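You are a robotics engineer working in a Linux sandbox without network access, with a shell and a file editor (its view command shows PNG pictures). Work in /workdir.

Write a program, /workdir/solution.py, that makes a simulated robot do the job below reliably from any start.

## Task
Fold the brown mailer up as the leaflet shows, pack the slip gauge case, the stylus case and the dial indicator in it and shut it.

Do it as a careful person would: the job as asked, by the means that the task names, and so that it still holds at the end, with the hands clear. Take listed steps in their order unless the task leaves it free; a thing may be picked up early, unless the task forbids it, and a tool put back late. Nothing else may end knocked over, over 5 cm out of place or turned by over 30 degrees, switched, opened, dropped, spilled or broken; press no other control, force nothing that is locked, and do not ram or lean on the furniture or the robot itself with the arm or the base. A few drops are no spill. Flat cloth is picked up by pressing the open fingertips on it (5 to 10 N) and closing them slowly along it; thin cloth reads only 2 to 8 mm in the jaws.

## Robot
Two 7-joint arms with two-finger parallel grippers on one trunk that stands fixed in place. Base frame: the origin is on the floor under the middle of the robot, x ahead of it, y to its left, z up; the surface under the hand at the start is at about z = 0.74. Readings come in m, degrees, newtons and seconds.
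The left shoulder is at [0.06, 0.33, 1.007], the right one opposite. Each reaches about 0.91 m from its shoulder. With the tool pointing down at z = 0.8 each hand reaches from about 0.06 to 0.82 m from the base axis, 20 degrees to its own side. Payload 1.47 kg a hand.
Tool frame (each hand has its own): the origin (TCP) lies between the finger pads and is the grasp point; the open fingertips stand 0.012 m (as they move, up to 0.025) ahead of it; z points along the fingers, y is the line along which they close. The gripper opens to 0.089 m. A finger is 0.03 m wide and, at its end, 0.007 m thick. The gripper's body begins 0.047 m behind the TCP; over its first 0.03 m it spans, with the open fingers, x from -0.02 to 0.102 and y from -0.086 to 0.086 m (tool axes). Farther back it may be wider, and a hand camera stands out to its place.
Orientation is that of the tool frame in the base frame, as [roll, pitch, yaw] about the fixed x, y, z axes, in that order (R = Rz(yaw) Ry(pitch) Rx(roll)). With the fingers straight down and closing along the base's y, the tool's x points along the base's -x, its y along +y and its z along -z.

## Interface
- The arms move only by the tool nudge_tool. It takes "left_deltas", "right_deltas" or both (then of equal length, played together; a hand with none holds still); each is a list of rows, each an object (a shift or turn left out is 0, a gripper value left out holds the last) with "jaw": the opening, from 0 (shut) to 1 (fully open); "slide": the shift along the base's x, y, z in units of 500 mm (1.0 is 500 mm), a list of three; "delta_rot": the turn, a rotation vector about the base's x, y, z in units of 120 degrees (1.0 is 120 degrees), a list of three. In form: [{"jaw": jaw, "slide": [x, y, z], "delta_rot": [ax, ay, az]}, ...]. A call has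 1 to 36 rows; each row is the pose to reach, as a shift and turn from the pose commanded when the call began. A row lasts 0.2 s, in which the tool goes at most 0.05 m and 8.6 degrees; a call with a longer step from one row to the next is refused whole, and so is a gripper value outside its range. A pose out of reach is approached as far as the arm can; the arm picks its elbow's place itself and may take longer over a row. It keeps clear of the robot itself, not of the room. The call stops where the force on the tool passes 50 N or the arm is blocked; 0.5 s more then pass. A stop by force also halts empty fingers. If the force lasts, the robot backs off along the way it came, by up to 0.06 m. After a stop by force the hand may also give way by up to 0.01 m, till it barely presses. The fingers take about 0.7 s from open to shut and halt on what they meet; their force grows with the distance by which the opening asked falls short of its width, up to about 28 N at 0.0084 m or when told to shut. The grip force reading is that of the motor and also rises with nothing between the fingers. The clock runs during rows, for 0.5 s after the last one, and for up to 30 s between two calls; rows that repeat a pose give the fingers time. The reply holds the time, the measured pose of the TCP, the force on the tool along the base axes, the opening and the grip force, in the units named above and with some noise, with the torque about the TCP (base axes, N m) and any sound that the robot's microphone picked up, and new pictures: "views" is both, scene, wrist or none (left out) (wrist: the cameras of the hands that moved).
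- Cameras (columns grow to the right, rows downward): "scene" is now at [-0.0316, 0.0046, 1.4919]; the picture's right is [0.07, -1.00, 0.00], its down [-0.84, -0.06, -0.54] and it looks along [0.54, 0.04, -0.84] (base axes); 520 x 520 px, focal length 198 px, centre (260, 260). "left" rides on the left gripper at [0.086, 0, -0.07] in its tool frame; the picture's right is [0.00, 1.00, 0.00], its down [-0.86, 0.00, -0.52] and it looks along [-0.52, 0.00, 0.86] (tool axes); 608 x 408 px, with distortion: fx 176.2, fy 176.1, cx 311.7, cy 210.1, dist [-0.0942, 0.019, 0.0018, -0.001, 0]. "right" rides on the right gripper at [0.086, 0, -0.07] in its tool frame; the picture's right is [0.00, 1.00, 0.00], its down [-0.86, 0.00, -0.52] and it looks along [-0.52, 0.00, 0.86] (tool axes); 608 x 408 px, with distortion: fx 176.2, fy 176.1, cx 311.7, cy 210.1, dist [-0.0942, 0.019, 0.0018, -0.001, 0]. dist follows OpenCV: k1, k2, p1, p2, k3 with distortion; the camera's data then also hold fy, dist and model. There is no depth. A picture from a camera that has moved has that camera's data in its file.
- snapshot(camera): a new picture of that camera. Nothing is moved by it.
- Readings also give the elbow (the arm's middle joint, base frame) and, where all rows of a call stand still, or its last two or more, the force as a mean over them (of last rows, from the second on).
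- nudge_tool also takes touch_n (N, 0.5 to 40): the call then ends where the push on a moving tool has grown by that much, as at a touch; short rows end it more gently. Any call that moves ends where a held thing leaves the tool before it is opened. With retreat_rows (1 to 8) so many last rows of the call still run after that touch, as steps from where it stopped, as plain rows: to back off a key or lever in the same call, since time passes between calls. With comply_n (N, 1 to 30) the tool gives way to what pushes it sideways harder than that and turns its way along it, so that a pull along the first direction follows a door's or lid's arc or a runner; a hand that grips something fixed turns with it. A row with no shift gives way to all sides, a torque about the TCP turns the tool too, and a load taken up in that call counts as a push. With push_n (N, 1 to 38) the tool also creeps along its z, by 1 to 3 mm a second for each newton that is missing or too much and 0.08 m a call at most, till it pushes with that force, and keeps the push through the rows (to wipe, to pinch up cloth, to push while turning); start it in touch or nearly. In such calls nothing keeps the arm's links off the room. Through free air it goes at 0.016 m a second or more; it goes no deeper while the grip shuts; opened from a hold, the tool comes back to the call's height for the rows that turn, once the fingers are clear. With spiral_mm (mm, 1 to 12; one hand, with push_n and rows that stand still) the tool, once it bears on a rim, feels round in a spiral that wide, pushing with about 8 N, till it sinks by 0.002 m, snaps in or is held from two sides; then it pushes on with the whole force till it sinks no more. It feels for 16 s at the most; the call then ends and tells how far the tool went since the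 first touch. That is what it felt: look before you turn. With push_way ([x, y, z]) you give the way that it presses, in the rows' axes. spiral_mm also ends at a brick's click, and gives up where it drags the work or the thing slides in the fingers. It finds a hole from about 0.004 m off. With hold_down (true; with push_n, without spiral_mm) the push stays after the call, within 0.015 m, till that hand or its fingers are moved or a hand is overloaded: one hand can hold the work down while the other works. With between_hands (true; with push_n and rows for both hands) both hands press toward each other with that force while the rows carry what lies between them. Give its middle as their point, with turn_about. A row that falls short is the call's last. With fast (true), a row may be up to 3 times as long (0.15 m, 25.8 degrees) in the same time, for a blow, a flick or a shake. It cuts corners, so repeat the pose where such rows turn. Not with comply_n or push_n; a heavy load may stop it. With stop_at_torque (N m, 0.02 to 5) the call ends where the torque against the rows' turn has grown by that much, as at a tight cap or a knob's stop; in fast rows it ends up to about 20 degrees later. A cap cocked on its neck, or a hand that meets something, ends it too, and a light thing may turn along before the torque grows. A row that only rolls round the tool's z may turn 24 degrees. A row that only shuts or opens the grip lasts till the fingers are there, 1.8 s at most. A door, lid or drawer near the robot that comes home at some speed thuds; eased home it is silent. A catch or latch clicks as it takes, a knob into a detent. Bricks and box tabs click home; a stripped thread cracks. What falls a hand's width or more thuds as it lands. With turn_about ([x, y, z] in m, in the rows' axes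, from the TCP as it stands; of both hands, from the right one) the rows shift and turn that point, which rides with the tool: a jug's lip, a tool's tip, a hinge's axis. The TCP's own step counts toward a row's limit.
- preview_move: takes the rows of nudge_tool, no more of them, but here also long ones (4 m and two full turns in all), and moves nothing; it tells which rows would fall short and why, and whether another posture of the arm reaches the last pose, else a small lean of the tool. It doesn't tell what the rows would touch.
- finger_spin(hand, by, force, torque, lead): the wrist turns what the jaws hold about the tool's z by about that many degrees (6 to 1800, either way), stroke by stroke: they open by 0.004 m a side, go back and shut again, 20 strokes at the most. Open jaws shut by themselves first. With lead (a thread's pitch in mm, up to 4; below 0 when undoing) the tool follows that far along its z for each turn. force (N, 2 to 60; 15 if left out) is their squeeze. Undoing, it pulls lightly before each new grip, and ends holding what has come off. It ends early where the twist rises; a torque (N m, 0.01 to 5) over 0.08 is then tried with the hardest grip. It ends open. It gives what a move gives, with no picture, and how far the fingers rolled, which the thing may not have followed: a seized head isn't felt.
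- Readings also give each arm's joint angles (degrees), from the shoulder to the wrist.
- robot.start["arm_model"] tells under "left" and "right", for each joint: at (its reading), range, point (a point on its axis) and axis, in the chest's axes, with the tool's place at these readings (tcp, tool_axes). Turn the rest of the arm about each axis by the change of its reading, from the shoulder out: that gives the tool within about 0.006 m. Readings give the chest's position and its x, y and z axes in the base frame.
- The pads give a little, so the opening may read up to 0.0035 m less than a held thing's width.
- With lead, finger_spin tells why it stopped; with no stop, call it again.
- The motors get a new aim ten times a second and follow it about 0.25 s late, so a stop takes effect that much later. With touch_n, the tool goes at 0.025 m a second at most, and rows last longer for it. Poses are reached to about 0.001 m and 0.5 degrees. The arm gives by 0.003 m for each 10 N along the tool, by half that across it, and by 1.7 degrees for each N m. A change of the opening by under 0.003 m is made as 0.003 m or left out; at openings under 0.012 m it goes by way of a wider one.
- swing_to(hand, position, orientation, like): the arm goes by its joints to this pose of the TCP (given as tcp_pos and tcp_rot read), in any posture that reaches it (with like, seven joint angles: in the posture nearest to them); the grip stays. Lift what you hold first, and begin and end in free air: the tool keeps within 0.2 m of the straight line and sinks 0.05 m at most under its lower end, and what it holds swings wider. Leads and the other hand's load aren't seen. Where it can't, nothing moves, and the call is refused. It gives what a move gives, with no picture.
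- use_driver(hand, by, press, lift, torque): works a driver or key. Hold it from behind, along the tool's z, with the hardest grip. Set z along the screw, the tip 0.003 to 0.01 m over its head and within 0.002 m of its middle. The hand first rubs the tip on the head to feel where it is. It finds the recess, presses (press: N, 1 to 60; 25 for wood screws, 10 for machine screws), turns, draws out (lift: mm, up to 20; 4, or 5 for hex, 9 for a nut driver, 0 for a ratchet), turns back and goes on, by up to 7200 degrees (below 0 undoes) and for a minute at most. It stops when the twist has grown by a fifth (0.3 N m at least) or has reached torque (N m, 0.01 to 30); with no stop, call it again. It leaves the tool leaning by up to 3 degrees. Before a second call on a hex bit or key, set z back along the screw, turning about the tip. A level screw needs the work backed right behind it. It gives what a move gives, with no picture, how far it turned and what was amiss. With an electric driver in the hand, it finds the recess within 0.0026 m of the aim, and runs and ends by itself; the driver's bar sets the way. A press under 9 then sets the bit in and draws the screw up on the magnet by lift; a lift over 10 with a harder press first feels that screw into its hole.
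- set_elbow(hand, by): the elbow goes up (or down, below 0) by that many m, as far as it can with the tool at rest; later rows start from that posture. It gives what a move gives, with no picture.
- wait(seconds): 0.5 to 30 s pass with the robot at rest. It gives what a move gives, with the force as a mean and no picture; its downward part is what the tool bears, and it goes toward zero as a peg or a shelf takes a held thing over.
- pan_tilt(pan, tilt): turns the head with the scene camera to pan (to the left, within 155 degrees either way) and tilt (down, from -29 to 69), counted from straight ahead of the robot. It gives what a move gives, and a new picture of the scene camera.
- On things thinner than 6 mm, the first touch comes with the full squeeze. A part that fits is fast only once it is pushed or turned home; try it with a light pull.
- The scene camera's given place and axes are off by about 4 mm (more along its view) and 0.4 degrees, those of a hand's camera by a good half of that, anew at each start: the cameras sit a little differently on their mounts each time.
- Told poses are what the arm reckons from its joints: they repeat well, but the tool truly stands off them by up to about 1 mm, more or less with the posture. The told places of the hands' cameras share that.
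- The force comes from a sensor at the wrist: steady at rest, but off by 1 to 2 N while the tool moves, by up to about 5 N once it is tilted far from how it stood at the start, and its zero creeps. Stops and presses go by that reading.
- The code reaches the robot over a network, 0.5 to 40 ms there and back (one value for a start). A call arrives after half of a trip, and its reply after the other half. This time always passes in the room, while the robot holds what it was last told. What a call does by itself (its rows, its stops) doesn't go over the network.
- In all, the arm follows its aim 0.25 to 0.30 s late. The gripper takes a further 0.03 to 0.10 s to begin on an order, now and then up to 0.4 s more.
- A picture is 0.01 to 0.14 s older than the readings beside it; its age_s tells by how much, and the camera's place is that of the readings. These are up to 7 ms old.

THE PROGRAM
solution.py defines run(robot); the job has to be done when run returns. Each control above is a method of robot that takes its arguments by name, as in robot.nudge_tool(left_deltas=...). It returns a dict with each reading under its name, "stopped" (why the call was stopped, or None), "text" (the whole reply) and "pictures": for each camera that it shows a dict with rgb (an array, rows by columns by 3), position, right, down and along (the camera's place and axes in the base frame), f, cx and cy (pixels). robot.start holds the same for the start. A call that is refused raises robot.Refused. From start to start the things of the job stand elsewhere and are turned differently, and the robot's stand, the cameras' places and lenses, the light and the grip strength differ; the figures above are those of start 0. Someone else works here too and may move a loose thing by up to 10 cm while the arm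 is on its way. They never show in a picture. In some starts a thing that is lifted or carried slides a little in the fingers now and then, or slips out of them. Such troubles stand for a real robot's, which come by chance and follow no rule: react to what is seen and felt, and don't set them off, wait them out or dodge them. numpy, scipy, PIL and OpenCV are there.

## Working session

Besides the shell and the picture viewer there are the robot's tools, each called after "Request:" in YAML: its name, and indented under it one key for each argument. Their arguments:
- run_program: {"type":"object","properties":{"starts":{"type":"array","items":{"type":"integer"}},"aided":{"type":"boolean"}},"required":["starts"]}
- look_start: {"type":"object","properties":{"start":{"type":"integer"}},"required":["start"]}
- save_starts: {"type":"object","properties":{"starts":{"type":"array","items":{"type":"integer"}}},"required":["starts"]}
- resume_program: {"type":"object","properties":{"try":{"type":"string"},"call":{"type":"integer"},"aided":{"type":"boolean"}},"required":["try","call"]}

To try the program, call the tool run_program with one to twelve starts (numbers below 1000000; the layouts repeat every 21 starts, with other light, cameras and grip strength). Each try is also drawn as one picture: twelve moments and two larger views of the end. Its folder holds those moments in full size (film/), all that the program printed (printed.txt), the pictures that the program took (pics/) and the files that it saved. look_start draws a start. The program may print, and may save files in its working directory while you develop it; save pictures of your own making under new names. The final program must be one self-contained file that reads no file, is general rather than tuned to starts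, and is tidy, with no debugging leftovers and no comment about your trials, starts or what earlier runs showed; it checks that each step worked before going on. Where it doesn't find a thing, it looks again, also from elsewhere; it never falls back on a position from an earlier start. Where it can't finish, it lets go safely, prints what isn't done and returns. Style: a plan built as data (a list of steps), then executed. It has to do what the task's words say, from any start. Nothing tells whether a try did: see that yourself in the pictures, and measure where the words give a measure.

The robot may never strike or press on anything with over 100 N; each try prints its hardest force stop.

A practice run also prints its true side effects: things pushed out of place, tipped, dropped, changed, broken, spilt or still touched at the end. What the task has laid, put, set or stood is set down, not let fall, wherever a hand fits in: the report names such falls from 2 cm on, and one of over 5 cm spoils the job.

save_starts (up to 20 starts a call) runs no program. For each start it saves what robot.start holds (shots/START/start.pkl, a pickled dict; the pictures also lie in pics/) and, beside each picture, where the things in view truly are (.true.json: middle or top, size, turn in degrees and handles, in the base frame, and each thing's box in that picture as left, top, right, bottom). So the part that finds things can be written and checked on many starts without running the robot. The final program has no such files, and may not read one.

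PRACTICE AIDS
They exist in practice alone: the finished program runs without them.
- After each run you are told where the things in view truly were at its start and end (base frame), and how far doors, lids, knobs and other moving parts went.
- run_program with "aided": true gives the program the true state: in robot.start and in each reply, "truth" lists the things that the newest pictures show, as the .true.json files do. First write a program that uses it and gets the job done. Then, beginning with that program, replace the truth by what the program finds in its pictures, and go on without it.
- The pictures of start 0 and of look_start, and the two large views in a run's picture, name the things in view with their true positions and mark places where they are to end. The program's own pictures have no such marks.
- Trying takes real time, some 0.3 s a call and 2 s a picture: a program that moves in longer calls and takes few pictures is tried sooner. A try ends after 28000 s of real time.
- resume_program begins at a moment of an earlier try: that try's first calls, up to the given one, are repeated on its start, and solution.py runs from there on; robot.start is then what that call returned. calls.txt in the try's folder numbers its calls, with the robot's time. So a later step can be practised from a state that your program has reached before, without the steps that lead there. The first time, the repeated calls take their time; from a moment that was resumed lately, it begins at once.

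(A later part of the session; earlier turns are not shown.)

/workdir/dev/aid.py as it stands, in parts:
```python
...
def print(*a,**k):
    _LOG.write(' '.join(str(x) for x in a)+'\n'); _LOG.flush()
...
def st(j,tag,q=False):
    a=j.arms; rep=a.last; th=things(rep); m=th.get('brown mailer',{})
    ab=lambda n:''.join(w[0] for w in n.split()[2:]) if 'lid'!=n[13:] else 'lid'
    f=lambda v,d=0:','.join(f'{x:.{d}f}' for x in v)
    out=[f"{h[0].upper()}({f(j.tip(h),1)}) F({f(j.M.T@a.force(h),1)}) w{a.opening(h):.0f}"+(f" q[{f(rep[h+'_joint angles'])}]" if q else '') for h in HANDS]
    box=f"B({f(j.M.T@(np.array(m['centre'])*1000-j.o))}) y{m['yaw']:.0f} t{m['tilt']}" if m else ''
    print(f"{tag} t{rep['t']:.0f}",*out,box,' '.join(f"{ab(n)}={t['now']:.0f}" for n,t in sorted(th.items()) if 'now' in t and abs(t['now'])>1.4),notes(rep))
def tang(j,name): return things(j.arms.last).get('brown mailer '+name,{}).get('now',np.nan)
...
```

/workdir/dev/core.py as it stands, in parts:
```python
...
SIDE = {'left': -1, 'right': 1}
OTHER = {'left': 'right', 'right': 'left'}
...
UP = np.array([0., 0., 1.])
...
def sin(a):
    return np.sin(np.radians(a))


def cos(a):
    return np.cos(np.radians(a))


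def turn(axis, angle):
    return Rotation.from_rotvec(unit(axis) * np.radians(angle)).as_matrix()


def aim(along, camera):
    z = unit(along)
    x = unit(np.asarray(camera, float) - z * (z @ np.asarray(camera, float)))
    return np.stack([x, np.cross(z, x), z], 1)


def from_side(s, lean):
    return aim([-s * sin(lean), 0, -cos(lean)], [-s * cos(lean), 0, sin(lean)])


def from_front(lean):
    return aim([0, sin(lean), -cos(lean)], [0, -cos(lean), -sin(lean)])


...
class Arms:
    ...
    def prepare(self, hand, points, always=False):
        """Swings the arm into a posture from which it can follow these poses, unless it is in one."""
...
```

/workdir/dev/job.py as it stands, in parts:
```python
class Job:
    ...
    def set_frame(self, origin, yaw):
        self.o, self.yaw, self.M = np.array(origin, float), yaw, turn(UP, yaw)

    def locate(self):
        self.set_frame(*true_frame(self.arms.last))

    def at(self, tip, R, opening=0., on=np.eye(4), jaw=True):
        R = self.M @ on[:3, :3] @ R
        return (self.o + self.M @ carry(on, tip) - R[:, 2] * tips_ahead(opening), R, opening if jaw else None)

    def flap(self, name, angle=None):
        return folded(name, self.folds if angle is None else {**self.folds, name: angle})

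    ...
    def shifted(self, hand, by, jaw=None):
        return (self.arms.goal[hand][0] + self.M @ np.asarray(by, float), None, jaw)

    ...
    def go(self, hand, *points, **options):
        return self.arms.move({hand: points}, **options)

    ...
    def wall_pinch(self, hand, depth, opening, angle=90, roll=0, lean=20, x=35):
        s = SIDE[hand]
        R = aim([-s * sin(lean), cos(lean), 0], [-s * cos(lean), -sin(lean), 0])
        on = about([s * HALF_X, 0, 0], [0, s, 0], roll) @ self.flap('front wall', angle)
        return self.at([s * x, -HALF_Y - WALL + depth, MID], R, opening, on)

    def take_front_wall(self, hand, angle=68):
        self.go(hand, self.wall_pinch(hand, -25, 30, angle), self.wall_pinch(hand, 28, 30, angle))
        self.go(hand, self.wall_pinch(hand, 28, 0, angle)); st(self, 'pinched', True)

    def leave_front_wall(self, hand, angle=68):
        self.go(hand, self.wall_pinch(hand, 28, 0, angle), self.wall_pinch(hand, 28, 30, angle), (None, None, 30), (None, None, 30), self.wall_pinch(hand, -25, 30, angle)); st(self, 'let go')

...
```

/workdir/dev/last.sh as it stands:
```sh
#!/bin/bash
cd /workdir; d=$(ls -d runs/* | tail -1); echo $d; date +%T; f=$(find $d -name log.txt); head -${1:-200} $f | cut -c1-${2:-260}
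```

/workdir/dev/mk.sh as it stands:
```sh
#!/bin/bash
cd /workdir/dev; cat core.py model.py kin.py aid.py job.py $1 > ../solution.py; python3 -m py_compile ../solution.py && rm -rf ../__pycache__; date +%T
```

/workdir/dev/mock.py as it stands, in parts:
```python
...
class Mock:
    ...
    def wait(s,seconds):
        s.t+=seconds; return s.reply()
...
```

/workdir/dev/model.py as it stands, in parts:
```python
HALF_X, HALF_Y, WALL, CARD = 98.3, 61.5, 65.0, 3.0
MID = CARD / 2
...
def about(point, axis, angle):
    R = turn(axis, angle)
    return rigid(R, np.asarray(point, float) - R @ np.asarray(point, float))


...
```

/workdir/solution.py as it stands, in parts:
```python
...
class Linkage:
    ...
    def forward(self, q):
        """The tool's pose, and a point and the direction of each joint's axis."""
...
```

Request:
run_program:
  starts: [10]
  aided: true

```text
start 10: the program ran to its end; ended at 80 s after 44 calls; force stops 0; side effects: none; picture: runs/018_start10/film.png
truly, at the start (base frame, m): brown mailer middle [0.538, 0.05, 0.741], turned -105.0 degrees; slip gauge case middle [0.395, -0.307, 0.749], turned 161.0 degrees; brown mailer inside top [0.542, 0.049, 0.743], turned -105.0 degrees; stylus case middle [0.561, -0.338, 0.748], turned 43.0 degrees; dial indicator middle [0.404, 0.35, 0.748], turned 21.0 degrees; brown mailer right inner wall middle [0.485, -0.145, 0.741], turned to 0.0 degrees (shut 90.0, open 0.0); brown mailer right wall top middle [0.494, -0.111, 0.741], turned to 0.0 degrees (shut 90.0, open 0.0); brown mailer front wall middle [0.447, 0.075, 0.741], turned to 0.0 degrees (shut 90.0, open 0.0); brown mailer left front ear middle [0.48, 0.193, 0.741], turned to -0.0 degrees (shut 90.0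, open 0.0); brown mailer right outer wall middle [0.504, -0.076, 0.741], turned to 0.0 degrees (shut 90.0, open 0.0); brown mailer right front ear middle [0.416, -0.044, 0.741], turned to -0.0 degrees (shut 90.0, open 0.0); brown mailer left outer wall middle [0.572, 0.177, 0.741], turned to 0.0 degrees (shut 90.0, open 0.0); brown mailer left wall top middle [0.581, 0.211, 0.741], turned to 0.0 degrees (shut 90.0, open 0.0); brown mailer right back ear middle [0.595, -0.092, 0.741], turned to 0.0 degrees (shut 90.0, open 0.0); brown mailer left inner wall middle [0.59, 0.246, 0.741], turned to 0.0 degrees (shut 90.0, open 0.0); brown mailer back wall middle [0.629, 0.026, 0.741], turned to -0.0 degrees (shut 90.0, open 0.0)
truly, at the end (base frame, m): brown mailer middle [0.499, 0.008, 0.742], turned -93.0 degrees; slip gauge case middle [0.395, -0.307, 0.749], turned 161.0 degrees; brown mailer inside top [0.503, 0.008, 0.743], turned -93.0 degrees; stylus case middle [0.561, -0.338, 0.748], turned 43.0 degrees; dial indicator middle [0.404, 0.35, 0.748], turned 21.0 degrees; brown mailer right lid wing middle [0.577, -0.107, 0.865], turned to 1.5 degrees (shut 90.0, open 0.0); brown mailer left inner wall middle [0.509, 0.21, 0.742], turned to 0.6 degrees (shut 90.0, open 0.0); brown mailer left wall top middle [0.507, 0.175, 0.742], turned to -0.6 degrees (shut 90.0, open 0.0); brown mailer left lid wing middle [0.589, 0.115, 0.865], turned to 1.2 degrees (shut 90.0, open 0.0); brown mailer left front ear middle [0.431, 0.134, 0.77], turned to -0.3 degrees (shut 90.0, open 0.0); brown mailer left outer wall middle [0.505, 0.139, 0.742], turned to 0.1 degrees (shut 90.0, open 0.0); brown mailer left back ear middle [0.573, 0.127, 0.772], turned to -0.8 degrees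 (shut 90.0, open 0.0); brown mailer right back ear middle [0.561, -0.117, 0.772], turned to -0.8 degrees (shut 90.0, open 0.0); brown mailer right inner wall middle [0.489, -0.194, 0.742], turned to -0.0 degrees (shut 90.0, open 0.0); brown mailer right wall top middle [0.49, -0.158, 0.742], turned to -0.0 degrees (shut 90.0, open 0.0); brown mailer right outer wall middle [0.492, -0.123, 0.742], turned to 0.1 degrees (shut 90.0, open 0.0)
truly, parts that move: brown mailer right inner wall turns from 90 (shut) to 0 (open) degrees: 0 at the start, 0 to 0 on the way, -0 at the end; brown mailer right wall top turns from 90 (shut) to 0 (open) degrees: 0 at the start, 0 to 0 on the way, -0 at the end; brown mailer front wall turns from 90 (shut) to 0 (open) degrees: 0 at the start, 0 to 133.8 on the way, 66 at the end; brown mailer left front ear turns from 90 (shut) to 0 (open) degrees: -0 at the start, -0.3 to -0 on the way, -0.3 at the end; brown mailer right outer wall turns from 90 (shut) to 0 (open) degrees: 0 at the start, 0 to 0.2 on the way, 0.1 at the end; brown mailer right front ear turns from 90 (shut) to 0 (open) degrees: -0 at the start, -0.1 to -0 on the way, -0.1 at the end; brown mailer left outer wall turns from 90 (shut) to 0 (open) degrees: 0 at the start, -0.4 to 2.1 on the way, 0.1 at the end; brown mailer left wall top turns from 90 (shut) to 0 (open) degrees: 0 at the start, -0.9 to 4.2 on the way, -0.6 at the end
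```

```bash
cd /workdir/dev; ./last.sh 200 230 | tail -n +11
```

```text
off t19 L(-28.3,-138.1,53.8) F(-0.2,0.5,-0.2) w0 R(-15.0,41.9,3.5) F(1.2,4.9,22.1) w0 B(-0,2,1) y-106 t0 fw=31 
over t22 L(-29.9,-43.2,31.7) F(-0.1,-2.3,2.5) w0 R(-15.0,41.9,3.5) F(1.1,4.8,22.2) w0 B(-0,2,1) y-106 t0 fw=134 
rest t24 L(-30.1,-124.8,95.2) F(0.3,0.2,-0.4) w0 R(-15.1,41.8,3.5) F(1.1,4.8,22.2) w0 B(-0,2,1) y-106 t0 fw=66 
free t25 L(-30.2,-124.3,94.8) F(0.3,0.2,0.0) w0 R(-13.3,33.7,31.7) F(-0.2,0.3,0.3) w0 B(1,-2,2) y-106 t0 fw=66 
pinched t31 L(-35.2,-74.3,35.6) F(0.3,0.6,-0.5) w3 q[46,12,-18,140,82,18,-157] R(119.5,99.6,150.3) F(0.1,-0.1,0.1) w0 q[66,32,-58,103,53,60,-88] B(-0,1,2) y-106 t0 fw=67 
brought t33 L(-35.2,-74.3,35.1) F(0.4,0.7,-0.3) w3 q[57,14,-10,137,108,0,-153] R(92.9,97.5,150.3) F(0.1,-0.1,0.1) w0 q[66,32,-58,103,53,60,-88] B(0,1,2) y-90 t0 fw=68 
beside t36 L(-35.1,-75.2,35.2) F(0.2,0.4,-0.3) w3 q[57,14,-10,137,108,0,-153] R(169.0,205.3,18.5) F(3.4,-1.0,11.9) w0 q[5,74,-25,59,93,96,-132] B(0,0,2) y-90 t0 fw=68 
rolled t36 L(-43.0,-73.8,48.7) F(0.9,1.3,2.0) w3 R(169.5,204.6,18.5) F(0.6,-0.5,1.9) w0 B(-6,2,20) y-89 t7 fw=68 low=2 lwt=4 
under t38 L(-43.3,-73.5,48.9) F(1.2,1.6,2.4) w3 R(99.7,204.7,18.2) F(1.1,-1.0,1.2) w0 B(-7,2,21) y-89 t7 fw=69 low=2 lwt=4 rlw=3 
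let go t41 L(-34.4,-94.7,84.9) F(-0.1,0.6,-0.1) w30 R(100.2,204.8,18.4) F(0.8,-0.4,1.3) w0 B(-5,0,11) y-88 t8 fw=66 rlw=3 
hold t47 L(-30.3,-8.4,5.1) F(-4.7,-7.6,21.8) w0 q[47,28,-16,118,29,33,-80] R(100.4,204.6,18.5) F(1.4,1.4,-1.1) w0 q[12,72,-25,63,96,91,-132] B(-6,1,1) y-88 t0 bw=11 fw=66 lid=5 rlw=13 
swept t48 L(-29.9,-7.0,5.2) F(-3.7,-5.4,21.9) w0 R(100.9,170.3,89.3) F(1.2,2.3,-0.3) w0 B(-5,2,1) y-88 t0 bw=41 fw=66 lid=9 rlw=9 
swept t50 L(-29.7,-6.9,5.2) F(-3.3,-4.9,21.6) w0 q[47,28,-15,118,29,32,-80] R(100.1,68.0,146.5) F(1.0,1.2,1.0) w0 q[14,41,-22,107,94,102,-146] B(-5,2,1) y-88 t0 bw=91 fw=66 lid=7 rlw=6 
eased t52 L(-29.7,-6.8,5.2) F(-3.4,-5.3,22.1) w0 R(100.9,161.0,96.7) F(1.2,0.7,0.2) w0 B(-5,2,1) y-88 t0 bw=52 fw=66 lid=2 rlw=2 
hold t59 L(-187.8,-9.4,12.4) F(-2.0,-9.1,28.9) w0 q[20,24,-21,128,69,56,-145] R(101.0,160.7,96.3) F(1.5,0.7,0.3) w0 q[9,61,-19,79,99,102,-138] B(-9,-9,2) y-92 t0 bw=46 lid=2 rlw=2 
swept t62 L(-187.1,-8.3,12.6) F(-1.3,-7.9,28.6) w0 q[20,24,-21,128,69,56,-145] R(99.4,-35.7,120.0) F(1.1,0.3,1.4) w0 q[16,33,-22,128,90,100,-159] B(-8,-11,2) y-93 t0 rlw=5 
to141 t62 L(-187.1,-8.4,12.6) F(-1.2,-7.7,28.4) w0 R(99.4,-45.1,108.9) F(0.4,1.2,1.1) w0 B(-8,-11,2) y-93 t0 rlw=5 
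to146 t63 L(-187.1,-8.3,12.6) F(-1.1,-7.6,28.4) w0 R(100.0,-52.9,99.2) F(0.4,1.6,2.0) w0 B(-8,-11,2) y-93 t0 rlw=7 
to150 t64 L(-187.1,-8.2,12.6) F(-0.9,-7.6,28.3) w0 R(100.1,-58.2,90.9) F(1.0,2.2,1.9) w0 B(-8,-11,2) y-93 t0 lbe=-3 rbe=-3 rlw=10 
dwelt t72 L(-187.1,-8.1,12.6) F(-0.9,-7.2,28.0) w0 R(100.2,-58.6,90.7) F(0.9,0.4,2.2) w0 B(-8,-11,2) y-93 t0 lbe=-6 rbe=-6 rlw=9 
rest t74 L(-187.1,-8.0,12.6) F(-1.1,-7.1,28.0) w0 R(100.4,105.2,125.7) F(1.3,0.1,0.1) w0 B(-8,-11,2) y-93 t0 bw=79 rlw=2 
rest5 t79 L(-187.0,-7.9,12.6) F(-1.7,-7.3,28.1) w0 R(170.8,115.2,125.7) F(0.9,0.2,0.1) w0 B(-8,-11,2) y-93 t0 rlw=2 
free t80 L(-187.5,-10.4,99.6) F(0.0,1.2,-0.7) w0 R(170.4,115.5,125.2) F(1.0,0.3,0.2) w0 B(-8,-11,2) y-93 t0 rlw=2 
```

```bash
cd /workdir/dev; cat >> job.py <<'E'

    def fold_ear(self, hand, wall, dwell=6, lean=77, height=36, angle=89):
        s, w = SIDE[hand], {'front': -1, 'back': 1}[wall]
        on = self.flap(wall + ' wall', angle)
        R = aim([-s * sin(lean), -w * cos(lean), 0], [-s * cos(lean), w * sin(lean), 0])

        def pose(u, inner, outer):
            return self.at([s * (95 + u), w * (HALF_Y + height), MID + (inner + outer) / 2], R, inner - outer, on)
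        self.go(hand, pose(85, -20, -20), pose(45, -20, -20)); st(self, 'behind', True)
        self.go(hand, *[pose(*k) for k in ramp((45, -20, -20), (2, 45, 0, 0), (1, 41, 13, 13), (1, 32, 25, 25), (1, 20, 33, 33))]); st(self, 'pushed')
        self.go(hand, *[pose(*k) for k in ramp((20, 33, 33), (3, 18, 38, -12), (1, 18, 38, -12), (2, -7, 38, -12), (2, -7, 38, -1.5))]); st(self, 'backed')
        self.go(hand, *[pose(*k) for k in ramp((-7, 38, -1.5), (2, -25, 36, -1.5), (6, -25, 4.5, -1.5), (dwell, -25, 4.5, -1.5))]); st(self, 'squeezed')
        self.go(hand, *[pose(*k) for k in ramp((-25, 4.5, -1.5), (6, -25, 36, -1.5), (2, -7, 38, -1.5), (2, 30, 38, -5), (2, 85, 38, -5))]); st(self, 'left')
E
cat >> core.py <<'E'


def ramp(first, *legs):
    """The rows of values from first on through legs, each a number of rows and the values that it ends at."""
    rows = [np.array(first, float)]
    for count, *values in legs:
        rows += list(np.linspace(rows[-1], values, count + 1)[1:])
    return rows[1:]
E
python3 - <<'E'
s=open('aid.py').read()
s=s.replace("""    print(f"{tag} t""","""    for w in('left','right'):
        k=f'brown mailer {w} lid wing'
        if m and k in th and 'brown mailer back wall' not in th:
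            d=turn(UP,m['yaw']).T@(np.array(th[k]['pivot'])-m['centre'])*1000
            box+=f" bw~{np.degrees(np.arctan2(d[2],d[1]-61.5)):.0f}"; break
    print(f"{tag} t""")
open('aid.py','w').write(s)
E
cat > e5.py <<'E'
def run(robot):
    j=Job(robot)
    j.go('left', j.at([-100,-90,130],from_side(-1,20)))
    j.take_front_wall('left')
    j.set_frame([510,0,740],-90)
    j.go('left', j.wall_pinch('left', 28, 0, 88), step=15); st(j,'upright',True)
    j.go('right', j.at([190,100,60],from_side(1,77)))
    j.fold_ear('right','back')
    j.fold_ear('right','front')
    j.arms.last=robot.wait(seconds=2); st(j,'end')
E
./mk.sh e5.py
```

```text
09:45:55
```

Request:
resume_program:
  try: "018_start10"
  call: 44
  aided: true

```text
start 10: the program ran to its end; ended at 114 s after 16 calls; force stops 0; side effects: gauge mailer front is still touched; picture: runs/019_start10/film.png
truly, at the start (base frame, m): brown mailer middle [0.538, 0.05, 0.741], turned -105.0 degrees; slip gauge case middle [0.395, -0.307, 0.749], turned 161.0 degrees; brown mailer inside top [0.542, 0.049, 0.743], turned -105.0 degrees; stylus case middle [0.561, -0.338, 0.748], turned 43.0 degrees; dial indicator middle [0.404, 0.35, 0.748], turned 21.0 degrees; brown mailer right inner wall middle [0.485, -0.145, 0.741], turned to 0.0 degrees (shut 90.0, open 0.0); brown mailer right wall top middle [0.494, -0.111, 0.741], turned to 0.0 degrees (shut 90.0, open 0.0); brown mailer front wall middle [0.447, 0.075, 0.741], turned to 0.0 degrees (shut 90.0, open 0.0); brown mailer left front ear middle [0.48, 0.193, 0.741], turned to -0.0 degrees (shut 90.0, open 0.0); brown mailer right outer wall middle [0.504, -0.076, 0.741], turned to 0.0 degrees (shut 90.0, open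 0.0); brown mailer right front ear middle [0.416, -0.044, 0.741], turned to -0.0 degrees (shut 90.0, open 0.0); brown mailer left outer wall middle [0.572, 0.177, 0.741], turned to 0.0 degrees (shut 90.0, open 0.0); brown mailer left wall top middle [0.581, 0.211, 0.741], turned to 0.0 degrees (shut 90.0, open 0.0); brown mailer right back ear middle [0.595, -0.092, 0.741], turned to 0.0 degrees (shut 90.0, open 0.0); brown mailer left inner wall middle [0.59, 0.246, 0.741], turned to 0.0 degrees (shut 90.0, open 0.0); brown mailer back wall middle [0.629, 0.026, 0.741], turned to -0.0 degrees (shut 90.0, open 0.0)
truly, at the end (base frame, m): brown mailer middle [0.512, -0.002, 0.741], turned -90.0 degrees; slip gauge case middle [0.359, -0.29, 0.749], turned 176.0 degrees; brown mailer inside top [0.516, -0.002, 0.743], turned -90.0 degrees; stylus case middle [0.405, -0.331, 0.748], turned 43.0 degrees; dial indicator middle [0.404, 0.35, 0.748], turned 21.0 degrees; brown mailer front wall middle [0.449, -0.002, 0.774], turned to 87.4 degrees (shut 90.0, open 0.0); brown mailer right inner wall middle [0.511, -0.204, 0.742], turned to -0.0 degrees (shut 90.0, open 0.0); brown mailer right wall top middle [0.512, -0.169, 0.742], turned to -0.0 degrees (shut 90.0, open 0.0); brown mailer left front ear middle [0.449, 0.121, 0.773], turned to -0.3 degrees (shut 90.0, open 0.0); brown mailer right outer wall middle [0.512, -0.133, 0.742], turned to 0.0 degrees (shut 90.0, open 0.0); brown mailer right front ear middle [0.476, -0.095, 0.774], turned to 93.5 degrees (shut 90.0, open 0.0); brown mailer left outer wall middle [0.512, 0.129, 0.742], turned to 0.1 degrees (shut 90.0, open 0.0); brown mailer right back ear middle [0.553, -0.096, 0.778], turned to 92.6 degrees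 (shut 90.0, open 0.0); brown mailer back wall middle [0.581, -0.002, 0.773], turned to 77.1 degrees (shut 90.0, open 0.0); brown mailer left wall top middle [0.512, 0.165, 0.742], turned to -0.6 degrees (shut 90.0, open 0.0); brown mailer left back ear middle [0.581, 0.12, 0.772], turned to -0.7 degrees (shut 90.0, open 0.0)
truly, parts that move: brown mailer right inner wall turns from 90 (shut) to 0 (open) degrees: 0 at the start, 0 to 0 on the way, -0 at the end; brown mailer right wall top turns from 90 (shut) to 0 (open) degrees: 0 at the start, 0 to 0 on the way, -0 at the end; brown mailer front wall turns from 90 (shut) to 0 (open) degrees: 0 at the start, 0 to 133.8 on the way, 87.4 at the end; brown mailer left front ear turns from 90 (shut) to 0 (open) degrees: -0 at the start, -0.3 to -0 on the way, -0.3 at the end; brown mailer right outer wall turns from 90 (shut) to 0 (open) degrees: 0 at the start, 0 to 0.2 on the way, 0 at the end; brown mailer right front ear turns from 90 (shut) to 0 (open) degrees: -0 at the start, -0.1 to 172 on the way, 93.5 at the end; brown mailer left outer wall turns from 90 (shut) to 0 (open) degrees: 0 at the start, -0.4 to 2.1 on the way, 0.1 at the end; brown mailer left wall top turns from 90 (shut) to 0 (open) degrees: 0 at the start, -0.9 to 4.2 on the way, -0.6 at the end
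```

```bash
cd /workdir/dev; ./last.sh 200 230
```

```text
runs/019_start10
09:51:30
pinched t85 L(-34.8,-73.0,40.7) F(0.1,2.4,5.4) w3 q[68,9,-21,142,110,3,-159] R(170.6,155.1,125.5) F(1.0,0.3,0.1) w0 q[4,52,-22,92,92,108,-143] B(2,6,1) y-93 t0 bw=78 fw=66 
upright t86 L(-33.6,-62.3,44.6) F(-0.0,-1.1,9.6) w3 q[61,14,-28,134,51,30,-100] R(170.7,115.6,125.6) F(0.9,0.2,0.0) w0 q[4,52,-22,92,92,108,-143] B(4,-0,1) y-90 t0 bw=76 fw=88 
behind t89 L(-36.4,-61.5,44.0) F(-4.2,-1.5,10.3) w3 q[61,14,-28,134,51,29,-99] R(144.6,83.6,39.0) F(7.6,1.6,4.5) w0 q[13,53,-26,100,91,97,-150] B(0,2,1) y-89 t0 bw=76 fw=88 rbe=2 
pushed t91 L(-36.2,-61.5,43.9) F(-3.1,-1.3,9.9) w3 R(115.5,28.5,38.9) F(2.3,0.6,1.4) w0 B(0,2,2) y-90 t0 bw=88 fw=88 rbe=70 
backed t93 L(-35.9,-61.7,43.8) F(-3.2,-1.3,9.7) w3 R(88.3,43.9,38.3) F(2.2,2.6,-0.5) w40 B(1,1,2) y-90 t0 bw=89 fw=88 rbe=108 
squeezed t96 L(-36.8,-61.8,43.6) F(-4.8,-2.5,10.4) w3 R(74.4,61.9,38.1) F(6.5,3.5,0.1) w6 B(0,1,2) y-90 t0 bw=89 fw=88 rbe=172 rlw=-4 
left t100 L(-34.6,-62.1,43.4) F(-1.3,-1.1,8.9) w3 R(179.5,44.9,38.8) F(0.4,0.2,0.8) w43 B(3,-0,1) y-91 t0 bw=79 fw=88 rbe=93 
behind t101 L(-34.5,-62.1,43.3) F(-1.0,-0.6,8.2) w3 q[61,14,-28,134,51,30,-100] R(140.6,-82.8,36.3) F(0.9,0.2,0.4) w0 q[19,37,-28,134,86,94,-169] B(3,-0,1) y-91 t0 bw=79 fw=88 rbe=93 
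pushed t103 L(-34.3,-61.4,43.0) F(0.8,0.4,7.6) w3 R(115.6,-29.0,37.7) F(1.8,-0.8,0.0) w0 B(2,2,1) y-90 t0 bw=79 fw=88 rbe=93 rfe=70 
backed t105 L(-34.4,-61.6,42.9) F(-0.3,-0.6,8.3) w3 R(88.7,-43.6,37.8) F(1.4,0.1,0.3) w40 B(2,1,1) y-90 t0 bw=79 fw=88 rbe=93 rfe=109 
squeezed t108 L(-35.4,-61.3,42.9) F(-2.1,-0.9,8.2) w3 R(70.1,-60.3,37.0) F(1.4,1.4,-0.1) w7 B(1,2,1) y-90 t0 bw=78 fw=87 rbe=93 rfe=172 
left t111 L(-34.8,-61.3,42.6) F(-0.6,0.8,6.0) w3 R(179.7,-45.9,37.3) F(0.7,0.1,-0.1) w43 B(2,2,1) y-90 t0 bw=77 fw=87 rbe=93 rfe=94 
end t114 L(-34.7,-61.4,42.5) F(-0.6,0.5,6.3) w3 R(179.8,-45.9,37.3) F(0.8,0.1,0.0) w43 B(2,2,1) y-90 t0 bw=77 fw=87 rbe=93 rfe=94 
```

```bash
cd /workdir/dev; cat > /tmp/t1.py <<'E'
import os; os.chdir('/tmp/mock')
G={}; exec(open('/workdir/solution.py').read(),G); import numpy as np
K=G['Linkage'](G['START'],'right')
for tag,q in (('beside72 contact',[5,74,-25,59,93,96,-132]),('beside68 none',[12,58,-30,90,94,91,-143]),('behind back',[13,53,-26,100,91,97,-150]),('behind front',[19,37,-28,134,86,94,-169])):
    p,R,pts,ax=K.forward(np.array(q,float))
    print(tag,p.round(),'elbow',pts[3].round(),'wrist',pts[4].round(),'j7',pts[6].round(), 'ax6',ax[5].round(2),'ax5',ax[4].round(2))
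E
python3 /tmp/t1.py; ls ../runs/019_start10/film
```

```text
beside72 contact [ 716. -187.  764.] elbow [ 356. -326. 1042.] wrist [ 661. -407.  888.] j7 [ 717. -330.  810.] ax6 [0.67 0.23 0.71] ax5 [ 0.74 -0.3  -0.6 ]
beside68 none [ 659. -222.  765.] elbow [ 332. -299. 1124.] wrist [ 586. -420.  913.] j7 [ 641. -359.  821.] ax6 [0.82 0.11 0.56] ax5 [ 0.55 -0.39 -0.73]
behind back [ 593. -174.  780.] elbow [ 321. -293. 1146.] wrist [ 554. -397.  904.] j7 [ 592. -319.  816.] ax6 [0.87 0.11 0.47] ax5 [ 0.48 -0.33 -0.81]
behind front [ 423. -160.  779.] elbow [ 270. -284. 1213.] wrist [ 412. -384.  908.] j7 [ 426. -306.  813.] ax6 [0.98 0.06 0.19] ax5 [ 0.19 -0.29 -0.94]
00_0s.png
01_12s.png
02_18s.png
03_30s.png
04_41s.png
05_52s.png
06_58s.png
07_71s.png
08_84s.png
09_97s.png
10_103s.png
11_114s.png
```

View /workdir/runs/019_start10/film.png

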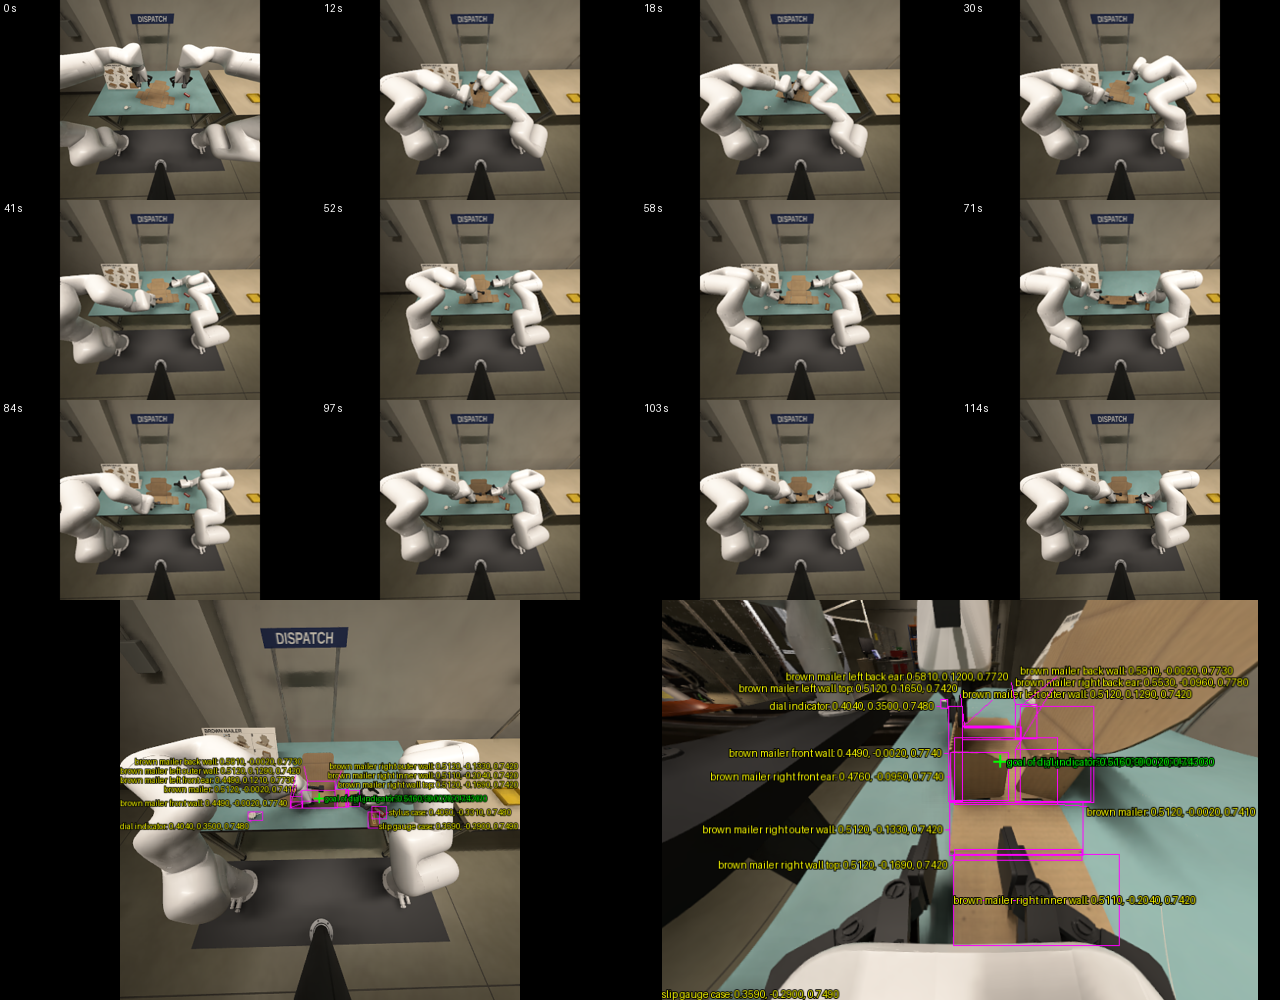

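```bash
cd /workdir/dev; cat >> job.py <<'E'

    def roll_side(self, hand, y=-25):
        s, holder = SIDE[hand], OTHER[hand]

        def pose(x, z, lean, opening):
            R = aim([-s * sin(lean), 0, -cos(lean)], [0, -1, 0])
            return self.at([s * (x + opening / 2 * cos(lean)), y, z - opening / 2 * sin(lean)], R, opening)

        def rising(a, r=116):
            return pose(HALF_X + r * cos(a) + 7 * sin(a), MID + r * sin(a) - 7 * cos(a), np.interp(a, (6, 25), (42, 60)), 0)

        def rolling(a, d=38, opening=None):
            x, r = (HALF_X, d + 6.7) if a < 90 else (91.6, d)
            x, z = x - r * sin(a) + MID * cos(a), MID + WALL + r * cos(a) + MID * sin(a)
            lean = np.interp(a, (0, 90, 135, 180), (60, 45, 25, 0))
            return pose(x, z, lean, max(np.interp(a, (0, 60, 70), (60, 66, 0)), (100.3 - x) / cos(lean)) if opening is None else opening)
        self.arms.prepare(hand, [pose(255, 70, 40, 0), pose(222, 6, 40, 0), rising(45), rolling(0), rolling(90), rolling(180)])
        self.go(hand, pose(255, 70, 40, 0), pose(250, 8, 40, 0)); st(self, 'beside', True)
        self.go(holder, self.wall_pinch(holder, 28, 0, 88, 12), views='wrist'); st(self, 'rolled')
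        self.go(hand, pose(218, 6, 40, 0), pose(214, 20, 42, 0)); st(self, 'under')
        self.go(holder, self.wall_pinch(holder, 28, 0, 88)); st(self, 'level')
        self.go(hand, *[rising(a) for a in np.linspace(14, 50, 5)]); st(self, 'rising')
        self.go(hand, *[rising(a, r) for a, r in ramp((50, 116), (5, 90, 110))]); st(self, 'risen', True)
        self.go(hand, *[rolling(0, opening=w) for w in (10, 20, 30, 40, 50, 60)], *[rolling(a) for a in (10, 20, 30)]); st(self, 'roll30')
        for a in (60, 90, 120, 150, 170):
            self.go(hand, *[rolling(b) for b in np.linspace(a - 30, a, 5)[1:]], views='both' if a in (90, 150) else 'none'); st(self, f'roll{a}', a == 170)
        self.go(hand, rolling(180), rolling(180)); st(self, 'roll180')
        self.go(hand, (None, None, 0), (None, None, 0)); st(self, 'squeezed')
        self.go(hand, (None, None, 30), (None, None, 30), self.shifted(hand, [0, 0, 70]), views='both'); st(self, 'open')
E
cat > e5.py <<'E'
def run(robot):
    j=Job(robot)
    j.go('right', j.shifted('right',[20,0,60]))
    j.roll_side('right')
    j.arms.last=robot.wait(seconds=2); st(j,'end')
E
./mk.sh e5.py
```

```text
09:53:26
```

Request:
resume_program:
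  try: "019_start10"
  call: 60
  aided: true

```text
start 10: the program ran to its end; ended at 146 s after 18 calls; force stops 0; side effects: gauge mailer front is still touched; gauge mailer right inner is still touched; picture: runs/020_start10/film.png
truly, at the start (base frame, m): brown mailer middle [0.538, 0.05, 0.741], turned -105.0 degrees; slip gauge case middle [0.395, -0.307, 0.749], turned 161.0 degrees; brown mailer inside top [0.542, 0.049, 0.743], turned -105.0 degrees; stylus case middle [0.561, -0.338, 0.748], turned 43.0 degrees; dial indicator middle [0.404, 0.35, 0.748], turned 21.0 degrees; brown mailer right inner wall middle [0.485, -0.145, 0.741], turned to 0.0 degrees (shut 90.0, open 0.0); brown mailer right wall top middle [0.494, -0.111, 0.741], turned to 0.0 degrees (shut 90.0, open 0.0); brown mailer front wall middle [0.447, 0.075, 0.741], turned to 0.0 degrees (shut 90.0, open 0.0); brown mailer left front ear middle [0.48, 0.193, 0.741], turned to -0.0 degrees (shut 90.0, open 0.0); brown mailer right outer wall middle [0.504, -0.076, 0.741], turned to 0.0 degrees (shut 90.0, open 0.0); brown mailer right front ear middle [0.416, -0.044, 0.741], turned to -0.0 degrees (shut 90.0, open 0.0); brown mailer left outer wall middle [0.572, 0.177, 0.741], turned to 0.0 degrees (shut 90.0, open 0.0); brown mailer left wall top middle [0.581, 0.211, 0.741], turned to 0.0 degrees (shut 90.0, open 0.0); brown mailer right back ear middle [0.595, -0.092, 0.741], turned to 0.0 degrees (shut 90.0, open 0.0); brown mailer left inner wall middle [0.59, 0.246, 0.741], turned to 0.0 degrees (shut 90.0, open 0.0); brown mailer back wall middle [0.629, 0.026, 0.741], turned to -0.0 degrees (shut 90.0, open 0.0)
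truly, at the end (base frame, m): brown mailer middle [0.512, -0.005, 0.741], turned -90.0 degrees; slip gauge case middle [0.344, -0.281, 0.749], turned 177.0 degrees; brown mailer inside top [0.516, -0.005, 0.743], turned -90.0 degrees; stylus case middle [0.408, -0.309, 0.748], turned 70.0 degrees; dial indicator middle [0.404, 0.35, 0.748], turned 21.0 degrees; brown mailer right inner wall middle [0.512, -0.111, 0.815], turned to 67.8 degrees (shut 90.0, open 0.0); brown mailer front wall middle [0.449, -0.005, 0.774], turned to 87.7 degrees (shut 90.0, open 0.0); brown mailer right wall top middle [0.511, -0.14, 0.799], turned to 31.7 degrees (shut 90.0, open 0.0); brown mailer right front ear middle [0.476, -0.098, 0.774], turned to 93.1 degrees (shut 90.0, open 0.0); brown mailer left front ear middle [0.449, 0.117, 0.773], turned to -0.3 degrees (shut 90.0, open 0.0); brown mailer right outer wall middle [0.512, -0.122, 0.769], turned to 56.1 degrees (shut 90.0, open 0.0); brown mailer right back ear middle [0.553, -0.102, 0.778], turned to 87.2 degrees (shut 90.0, open 0.0); brown mailer right lid wing middle [0.601, -0.117, 0.864], turned to 1.3 degrees (shut 90.0, open 0.0); brown mailer left outer wall middle [0.512, 0.126, 0.742], turned to 0.4 degrees (shut 90.0, open 0.0); brown mailer back wall middle [0.581, -0.005, 0.773], turned to 77.2 degrees (shut 90.0, open 0.0); brown mailer lid middle [0.601, -0.005, 0.863], turned to -0.3 degrees (shut 90.0, open 0.0)
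truly, parts that move: brown mailer right inner wall turns from 90 (shut) to 0 (open) degrees: 0 at the start, 0 to 111.4 on the way, 67.8 at the end; brown mailer right wall top turns from 90 (shut) to 0 (open) degrees: 0 at the start, 0 to 59.6 on the way, 31.7 at the end; brown mailer front wall turns from 90 (shut) to 0 (open) degrees: 0 at the start, 0 to 88.4 on the way, 87.7 at the end; brown mailer left front ear turns from 90 (shut) to 0 (open) degrees: -0 at the start, -0.3 to -0 on the way, -0.3 at the end; brown mailer right outer wall turns from 90 (shut) to 0 (open) degrees: 0 at the start, 0 to 90.5 on the way, 56.1 at the end; brown mailer right front ear turns from 90 (shut) to 0 (open) degrees: -0 at the start, -0.1 to 172 on the way, 93.1 at the end; brown mailer left outer wall turns from 90 (shut) to 0 (open) degrees: 0 at the start, 0 to 2.1 on the way, 0.4 at the end; brown mailer left wall top turns from 90 (shut) to 0 (open) degrees: 0 at the start, -0.6 to 0.9 on the way, 0.8 at the end
```

```bash
cd /workdir/dev; ./last.sh 200 250
```

```text
runs/020_start10
09:57:20
SWING right [ -90.   76.   84.  132.  -47.   54. -156.] [ -89.7   75.5   83.6  132.3  -46.2   53.1 -155.8] 3.799999999999997
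beside t120 L(-36.7,-63.6,42.4) F(0.5,0.2,5.8) w3 q[61,14,-28,134,51,29,-100] R(249.6,-25.1,7.3) F(0.5,-0.1,-0.1) w0 q[-86,78,74,131,-52,48,-158] B(0,-1,1) y-90 t0 bw=77 fw=88 rfe=94 
rolled t122 L(-45.1,-63.6,47.0) F(0.7,0.3,0.5) w3 R(249.8,-25.0,7.4) F(0.6,-0.1,-0.1) w0 B(-8,-1,9) y-90 t3 bw=77 fw=88 low=2 rfe=94 
under t123 L(-45.5,-63.1,47.3) F(-0.1,1.1,0.5) w3 R(214.6,-24.4,19.1) F(1.2,-0.3,-0.6) w0 B(-8,0,9) y-90 t3 bw=77 fw=88 low=2 rbe=93 rfe=94 riw=4 row=7 rwt=4 
level t124 L(-34.4,-61.5,41.2) F(-1.9,-0.1,5.2) w3 R(215.0,-24.3,19.3) F(1.7,0.2,-0.8) w0 B(2,1,1) y-90 t0 bw=75 fw=88 rbe=92 rfe=93 riw=8 row=14 rwt=9 
rising t126 L(-33.7,-61.6,41.3) F(-1.0,-0.1,6.0) w3 R(179.1,-24.6,85.2) F(1.8,-0.1,-0.3) w0 B(2,1,1) y-90 t0 bw=75 fw=88 rbe=92 rfe=93 riw=6 row=47 rwt=6 
risen t127 L(-33.7,-61.8,41.2) F(-0.9,0.4,4.9) w3 q[60,15,-26,133,51,29,-100] R(105.8,-24.9,111.0) F(1.4,0.2,0.2) w0 q[-77,86,81,135,-44,37,-152] B(2,1,1) y-90 t0 bw=75 fw=88 rbe=92 rfe=93 riw=6 row=85 rwt=7 
roll30 t130 L(-33.8,-62.0,41.1) F(-1.9,-0.7,6.2) w3 R(96.1,-24.4,80.0) F(3.0,0.2,0.7) w64 B(2,1,1) y-90 t0 bw=75 fw=88 rbe=92 rfe=93 riw=13 row=90 rwt=20 
roll60 t132 L(-33.8,-62.0,41.0) F(-1.3,0.2,5.0) w3 R(82.2,-24.8,64.9) F(2.3,0.8,1.5) w67 B(2,1,1) y-90 t0 bw=75 fw=88 rbe=96 rfe=93 riw=13 row=90 rwt=49 
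roll90 t134 L(-34.2,-62.0,41.0) F(-2.2,-0.3,5.2) w3 R(79.7,-24.1,46.4) F(6.1,-0.9,5.7) w69 B(2,1,1) y-90 t0 bw=75 fw=88 rbe=99 rfe=94 riw=33 row=90 rwt=60 
roll120 t135 L(-35.1,-61.9,40.9) F(-2.8,-0.6,5.9) w3 R(79.4,-24.3,37.7) F(0.5,1.2,3.5) w51 B(1,1,1) y-90 t0 bw=75 fw=88 rbe=94 rfe=96 riw=77 row=90 rwt=44 
roll150 t137 L(-34.8,-61.9,40.8) F(-2.2,0.5,4.4) w3 R(83.7,-24.8,36.0) F(0.2,-1.3,12.1) w36 B(1,1,1) y-90 t0 bw=76 fw=88 rbe=89 rfe=94 riw=103 row=89 rwt=35 
roll170 t139 L(-34.3,-61.7,40.9) F(-1.5,0.3,4.7) w3 q[60,15,-26,133,51,29,-100] R(85.5,-25.0,36.5) F(-4.6,-1.3,13.2) w32 q[-41,47,72,123,-54,50,-117] B(1,1,1) y-90 t0 bw=76 fw=88 rbe=89 rfe=94 riw=109 row=89 rwt=34 
roll180 t140 L(-32.0,-61.9,40.7) F(2.9,1.6,3.0) w3 R(89.0,-24.3,36.3) F(-8.8,-3.8,27.3) w30 B(3,2,1) y-90 t0 bw=77 fw=87 rbe=89 rfe=94 riw=111 row=90 rwt=36 
squeezed t141 L(-32.0,-61.9,40.7) F(3.0,2.4,1.8) w3 R(89.5,-24.4,35.6) F(-8.7,-3.8,24.8) w29 B(3,1,1) y-90 t0 bw=77 fw=87 rbe=89 rfe=93 riw=111 row=89 rwt=38 
open t143 L(-32.5,-62.5,40.7) F(1.1,0.2,4.4) w3 R(101.8,-24.8,90.7) F(0.5,0.1,0.1) w30 B(4,0,1) y-90 t0 bw=77 fw=88 rbe=87 rfe=93 riw=68 row=56 rwt=32 
end t146 L(-32.9,-62.4,40.6) F(0.6,-0.1,4.4) w3 R(101.8,-24.8,90.8) F(0.4,0.0,0.2) w30 B(3,0,1) y-90 t0 bw=77 fw=88 rbe=87 rfe=93 riw=68 row=56 rwt=32 
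```

```bash
cd /workdir/dev; python3 - <<'E'
s=open('job.py').read()
s=s.replace("dwell=6, lean=77, height=36, angle=89","dwell=6, lean=68, height=32, angle=89")
s=s.replace("pose(85, -20, -20), pose(45, -20, -20))","pose(85, -28, -28), pose(45, -28, -28))").replace("ramp((45, -20, -20), (2, 45, 0, 0)","ramp((45, -28, -28), (2, 45, 0, 0)")
s=s.replace("(3, 18, 38, -12), (1, 18, 38, -12), (2, -7, 38, -12), (2, -7, 38, -1.5)","(3, 18, 38, -24), (1, 18, 38, -24), (2, -7, 38, -24), (3, -7, 38, -1.5)")
s+='''
    def ear_pinch(self, hand, angle, opening, lift=0, roll=0):
        s = SIDE[hand]
        on = about([s * HALF_X, 0, 0], [0, s, 0], roll) @ about([0, HALF_Y, MID], [1, 0, 0], angle - 90)
        R = from_front(18)
        return self.at(np.array([s * 95, 3, 12]) - R[:, 2] * lift, R, opening, on)

    def take_ears(self, hand, rest=76):
        self.arms.prepare(hand, [self.ear_pinch(hand, rest, 30, 110), self.ear_pinch(hand, rest, 30), self.ear_pinch(hand, 90, 0)])
        self.go(hand, self.ear_pinch(hand, rest, 30, 90), self.ear_pinch(hand, rest, 30), views='both'); st(self, 'astride', True)
        self.go(hand, self.ear_pinch(hand, rest, 1.5), self.ear_pinch(hand, rest, 1.5)); st(self, 'light'); print(self.arms.last[hand + '_gripper_force'])
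        self.go(hand, *[self.ear_pinch(hand, a, 1.5) for a in np.linspace(rest, 94, 6)[1:]]); st(self, 'stroked')
        self.go(hand, self.ear_pinch(hand, 91, 0)); st(self, 'gripped'); print(self.arms.last[hand + '_gripper_force'])
'''
open('job.py','w').write(s)
E
cat > e5.py <<'E'
def run(robot):
    j=Job(robot)
    j.go('right', j.shifted('right',[20,0,100]))
    j.leave_front_wall('left')
    j.go('left', j.at([-120,-110,140],from_side(-1,30)), j.at([-200,-50,100],from_side(-1,60)), views='both'); st(j,'away',True)
    j.locate()
    j.go('right', j.at([100,-100,130],from_side(1,30)))
    j.take_front_wall('right')
    j.set_frame([510,0,740],-90)
    j.go('right', j.wall_pinch('right', 28, 0, 88), step=15); st(j,'upright',True)
    j.fold_ear('left','front')
    j.fold_ear('left','back')
    j.go('left', j.shifted('left',[0,-30,90]))
    j.take_ears('left')
    j.leave_front_wall('right',88)
    j.arms.last=robot.wait(seconds=1); st(j,'end')
E
./mk.sh e5.py
```

```text
10:00:24
```

Request:
resume_program:
  try: "019_start10"
  call: 60
  aided: true

```text
start 10: the program ran to its end; ended at 167 s after 25 calls; force stops 0; side effects: gauge mailer left front ear is still touched; gauge mailer left back ear is still touched; picture: runs/021_start10/film.png
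truly, at the start (base frame, m): brown mailer middle [0.538, 0.05, 0.741], turned -105.0 degrees; slip gauge case middle [0.395, -0.307, 0.749], turned 161.0 degrees; brown mailer inside top [0.542, 0.049, 0.743], turned -105.0 degrees; stylus case middle [0.561, -0.338, 0.748], turned 43.0 degrees; dial indicator middle [0.404, 0.35, 0.748], turned 21.0 degrees; brown mailer right inner wall middle [0.485, -0.145, 0.741], turned to 0.0 degrees (shut 90.0, open 0.0); brown mailer right wall top middle [0.494, -0.111, 0.741], turned to 0.0 degrees (shut 90.0, open 0.0); brown mailer front wall middle [0.447, 0.075, 0.741], turned to 0.0 degrees (shut 90.0, open 0.0); brown mailer left front ear middle [0.48, 0.193, 0.741], turned to -0.0 degrees (shut 90.0, open 0.0); brown mailer right outer wall middle [0.504, -0.076, 0.741], turned to 0.0 degrees (shut 90.0, open 0.0); brown mailer right front ear middle [0.416, -0.044, 0.741], turned to -0.0 degrees (shut 90.0, open 0.0); brown mailer left outer wall middle [0.572, 0.177, 0.741], turned to 0.0 degrees (shut 90.0, open 0.0); brown mailer left wall top middle [0.581, 0.211, 0.741], turned to 0.0 degrees (shut 90.0, open 0.0); brown mailer right back ear middle [0.595, -0.092, 0.741], turned to 0.0 degrees (shut 90.0, open 0.0); brown mailer left inner wall middle [0.59, 0.246, 0.741], turned to 0.0 degrees (shut 90.0, open 0.0); brown mailer back wall middle [0.629, 0.026, 0.741], turned to -0.0 degrees (shut 90.0, open 0.0)
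truly, at the end (base frame, m): brown mailer middle [0.507, -0.001, 0.741], turned -91.0 degrees; slip gauge case middle [0.359, -0.29, 0.749], turned 176.0 degrees; brown mailer inside top [0.511, -0.001, 0.743], turned -91.0 degrees; stylus case middle [0.405, -0.331, 0.748], turned 43.0 degrees; dial indicator middle [0.404, 0.35, 0.748], turned 21.0 degrees; brown mailer left front ear middle [0.476, 0.094, 0.772], turned to 91.0 degrees (shut 90.0, open 0.0); brown mailer left back ear middle [0.544, 0.093, 0.773], turned to 90.8 degrees (shut 90.0, open 0.0); brown mailer left outer wall middle [0.51, 0.13, 0.742], turned to 0.1 degrees (shut 90.0, open 0.0); brown mailer left wall top middle [0.51, 0.166, 0.742], turned to -0.6 degrees (shut 90.0, open 0.0); brown mailer front wall middle [0.447, 0.0, 0.774], turned to 92.2 degrees (shut 90.0, open 0.0); brown mailer right front ear middle [0.473, -0.094, 0.772], turned to 93.4 degrees (shut 90.0, open 0.0); brown mailer left inner wall middle [0.511, 0.201, 0.742], turned to 0.5 degrees (shut 90.0, open 0.0); brown mailer back wall middle [0.57, -0.002, 0.774], turned to 88.3 degrees (shut 90.0, open 0.0); brown mailer left lid wing middle [0.576, 0.109, 0.867], turned to -1.3 degrees (shut 90.0, open 0.0); brown mailer lid middle [0.573, -0.002, 0.866], turned to -0.6 degrees (shut 90.0, open 0.0); brown mailer right back ear middle [0.541, -0.096, 0.773], turned to 92.4 degrees (shut 90.0, open 0.0)
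truly, parts that move: brown mailer right inner wall turns from 90 (shut) to 0 (open) degrees: 0 at the start, 0 to 0 on the way, -0 at the end; brown mailer right wall top turns from 90 (shut) to 0 (open) degrees: 0 at the start, 0 to 0 on the way, -0 at the end; brown mailer front wall turns from 90 (shut) to 0 (open) degrees: 0 at the start, 0 to 92.2 on the way, 92.2 at the end; brown mailer left front ear turns from 90 (shut) to 0 (open) degrees: -0 at the start, -0.3 to 172 on the way, 91 at the end; brown mailer right outer wall turns from 90 (shut) to 0 (open) degrees: 0 at the start, 0 to 0.1 on the way, 0.1 at the end; brown mailer right front ear turns from 90 (shut) to 0 (open) degrees: -0 at the start, -0 to 93.5 on the way, 93.4 at the end; brown mailer left outer wall turns from 90 (shut) to 0 (open) degrees: 0 at the start, 0 to 0.1 on the way, 0.1 at the end; brown mailer left wall top turns from 90 (shut) to 0 (open) degrees: 0 at the start, -0.6 to 0 on the way, -0.6 at the end
```

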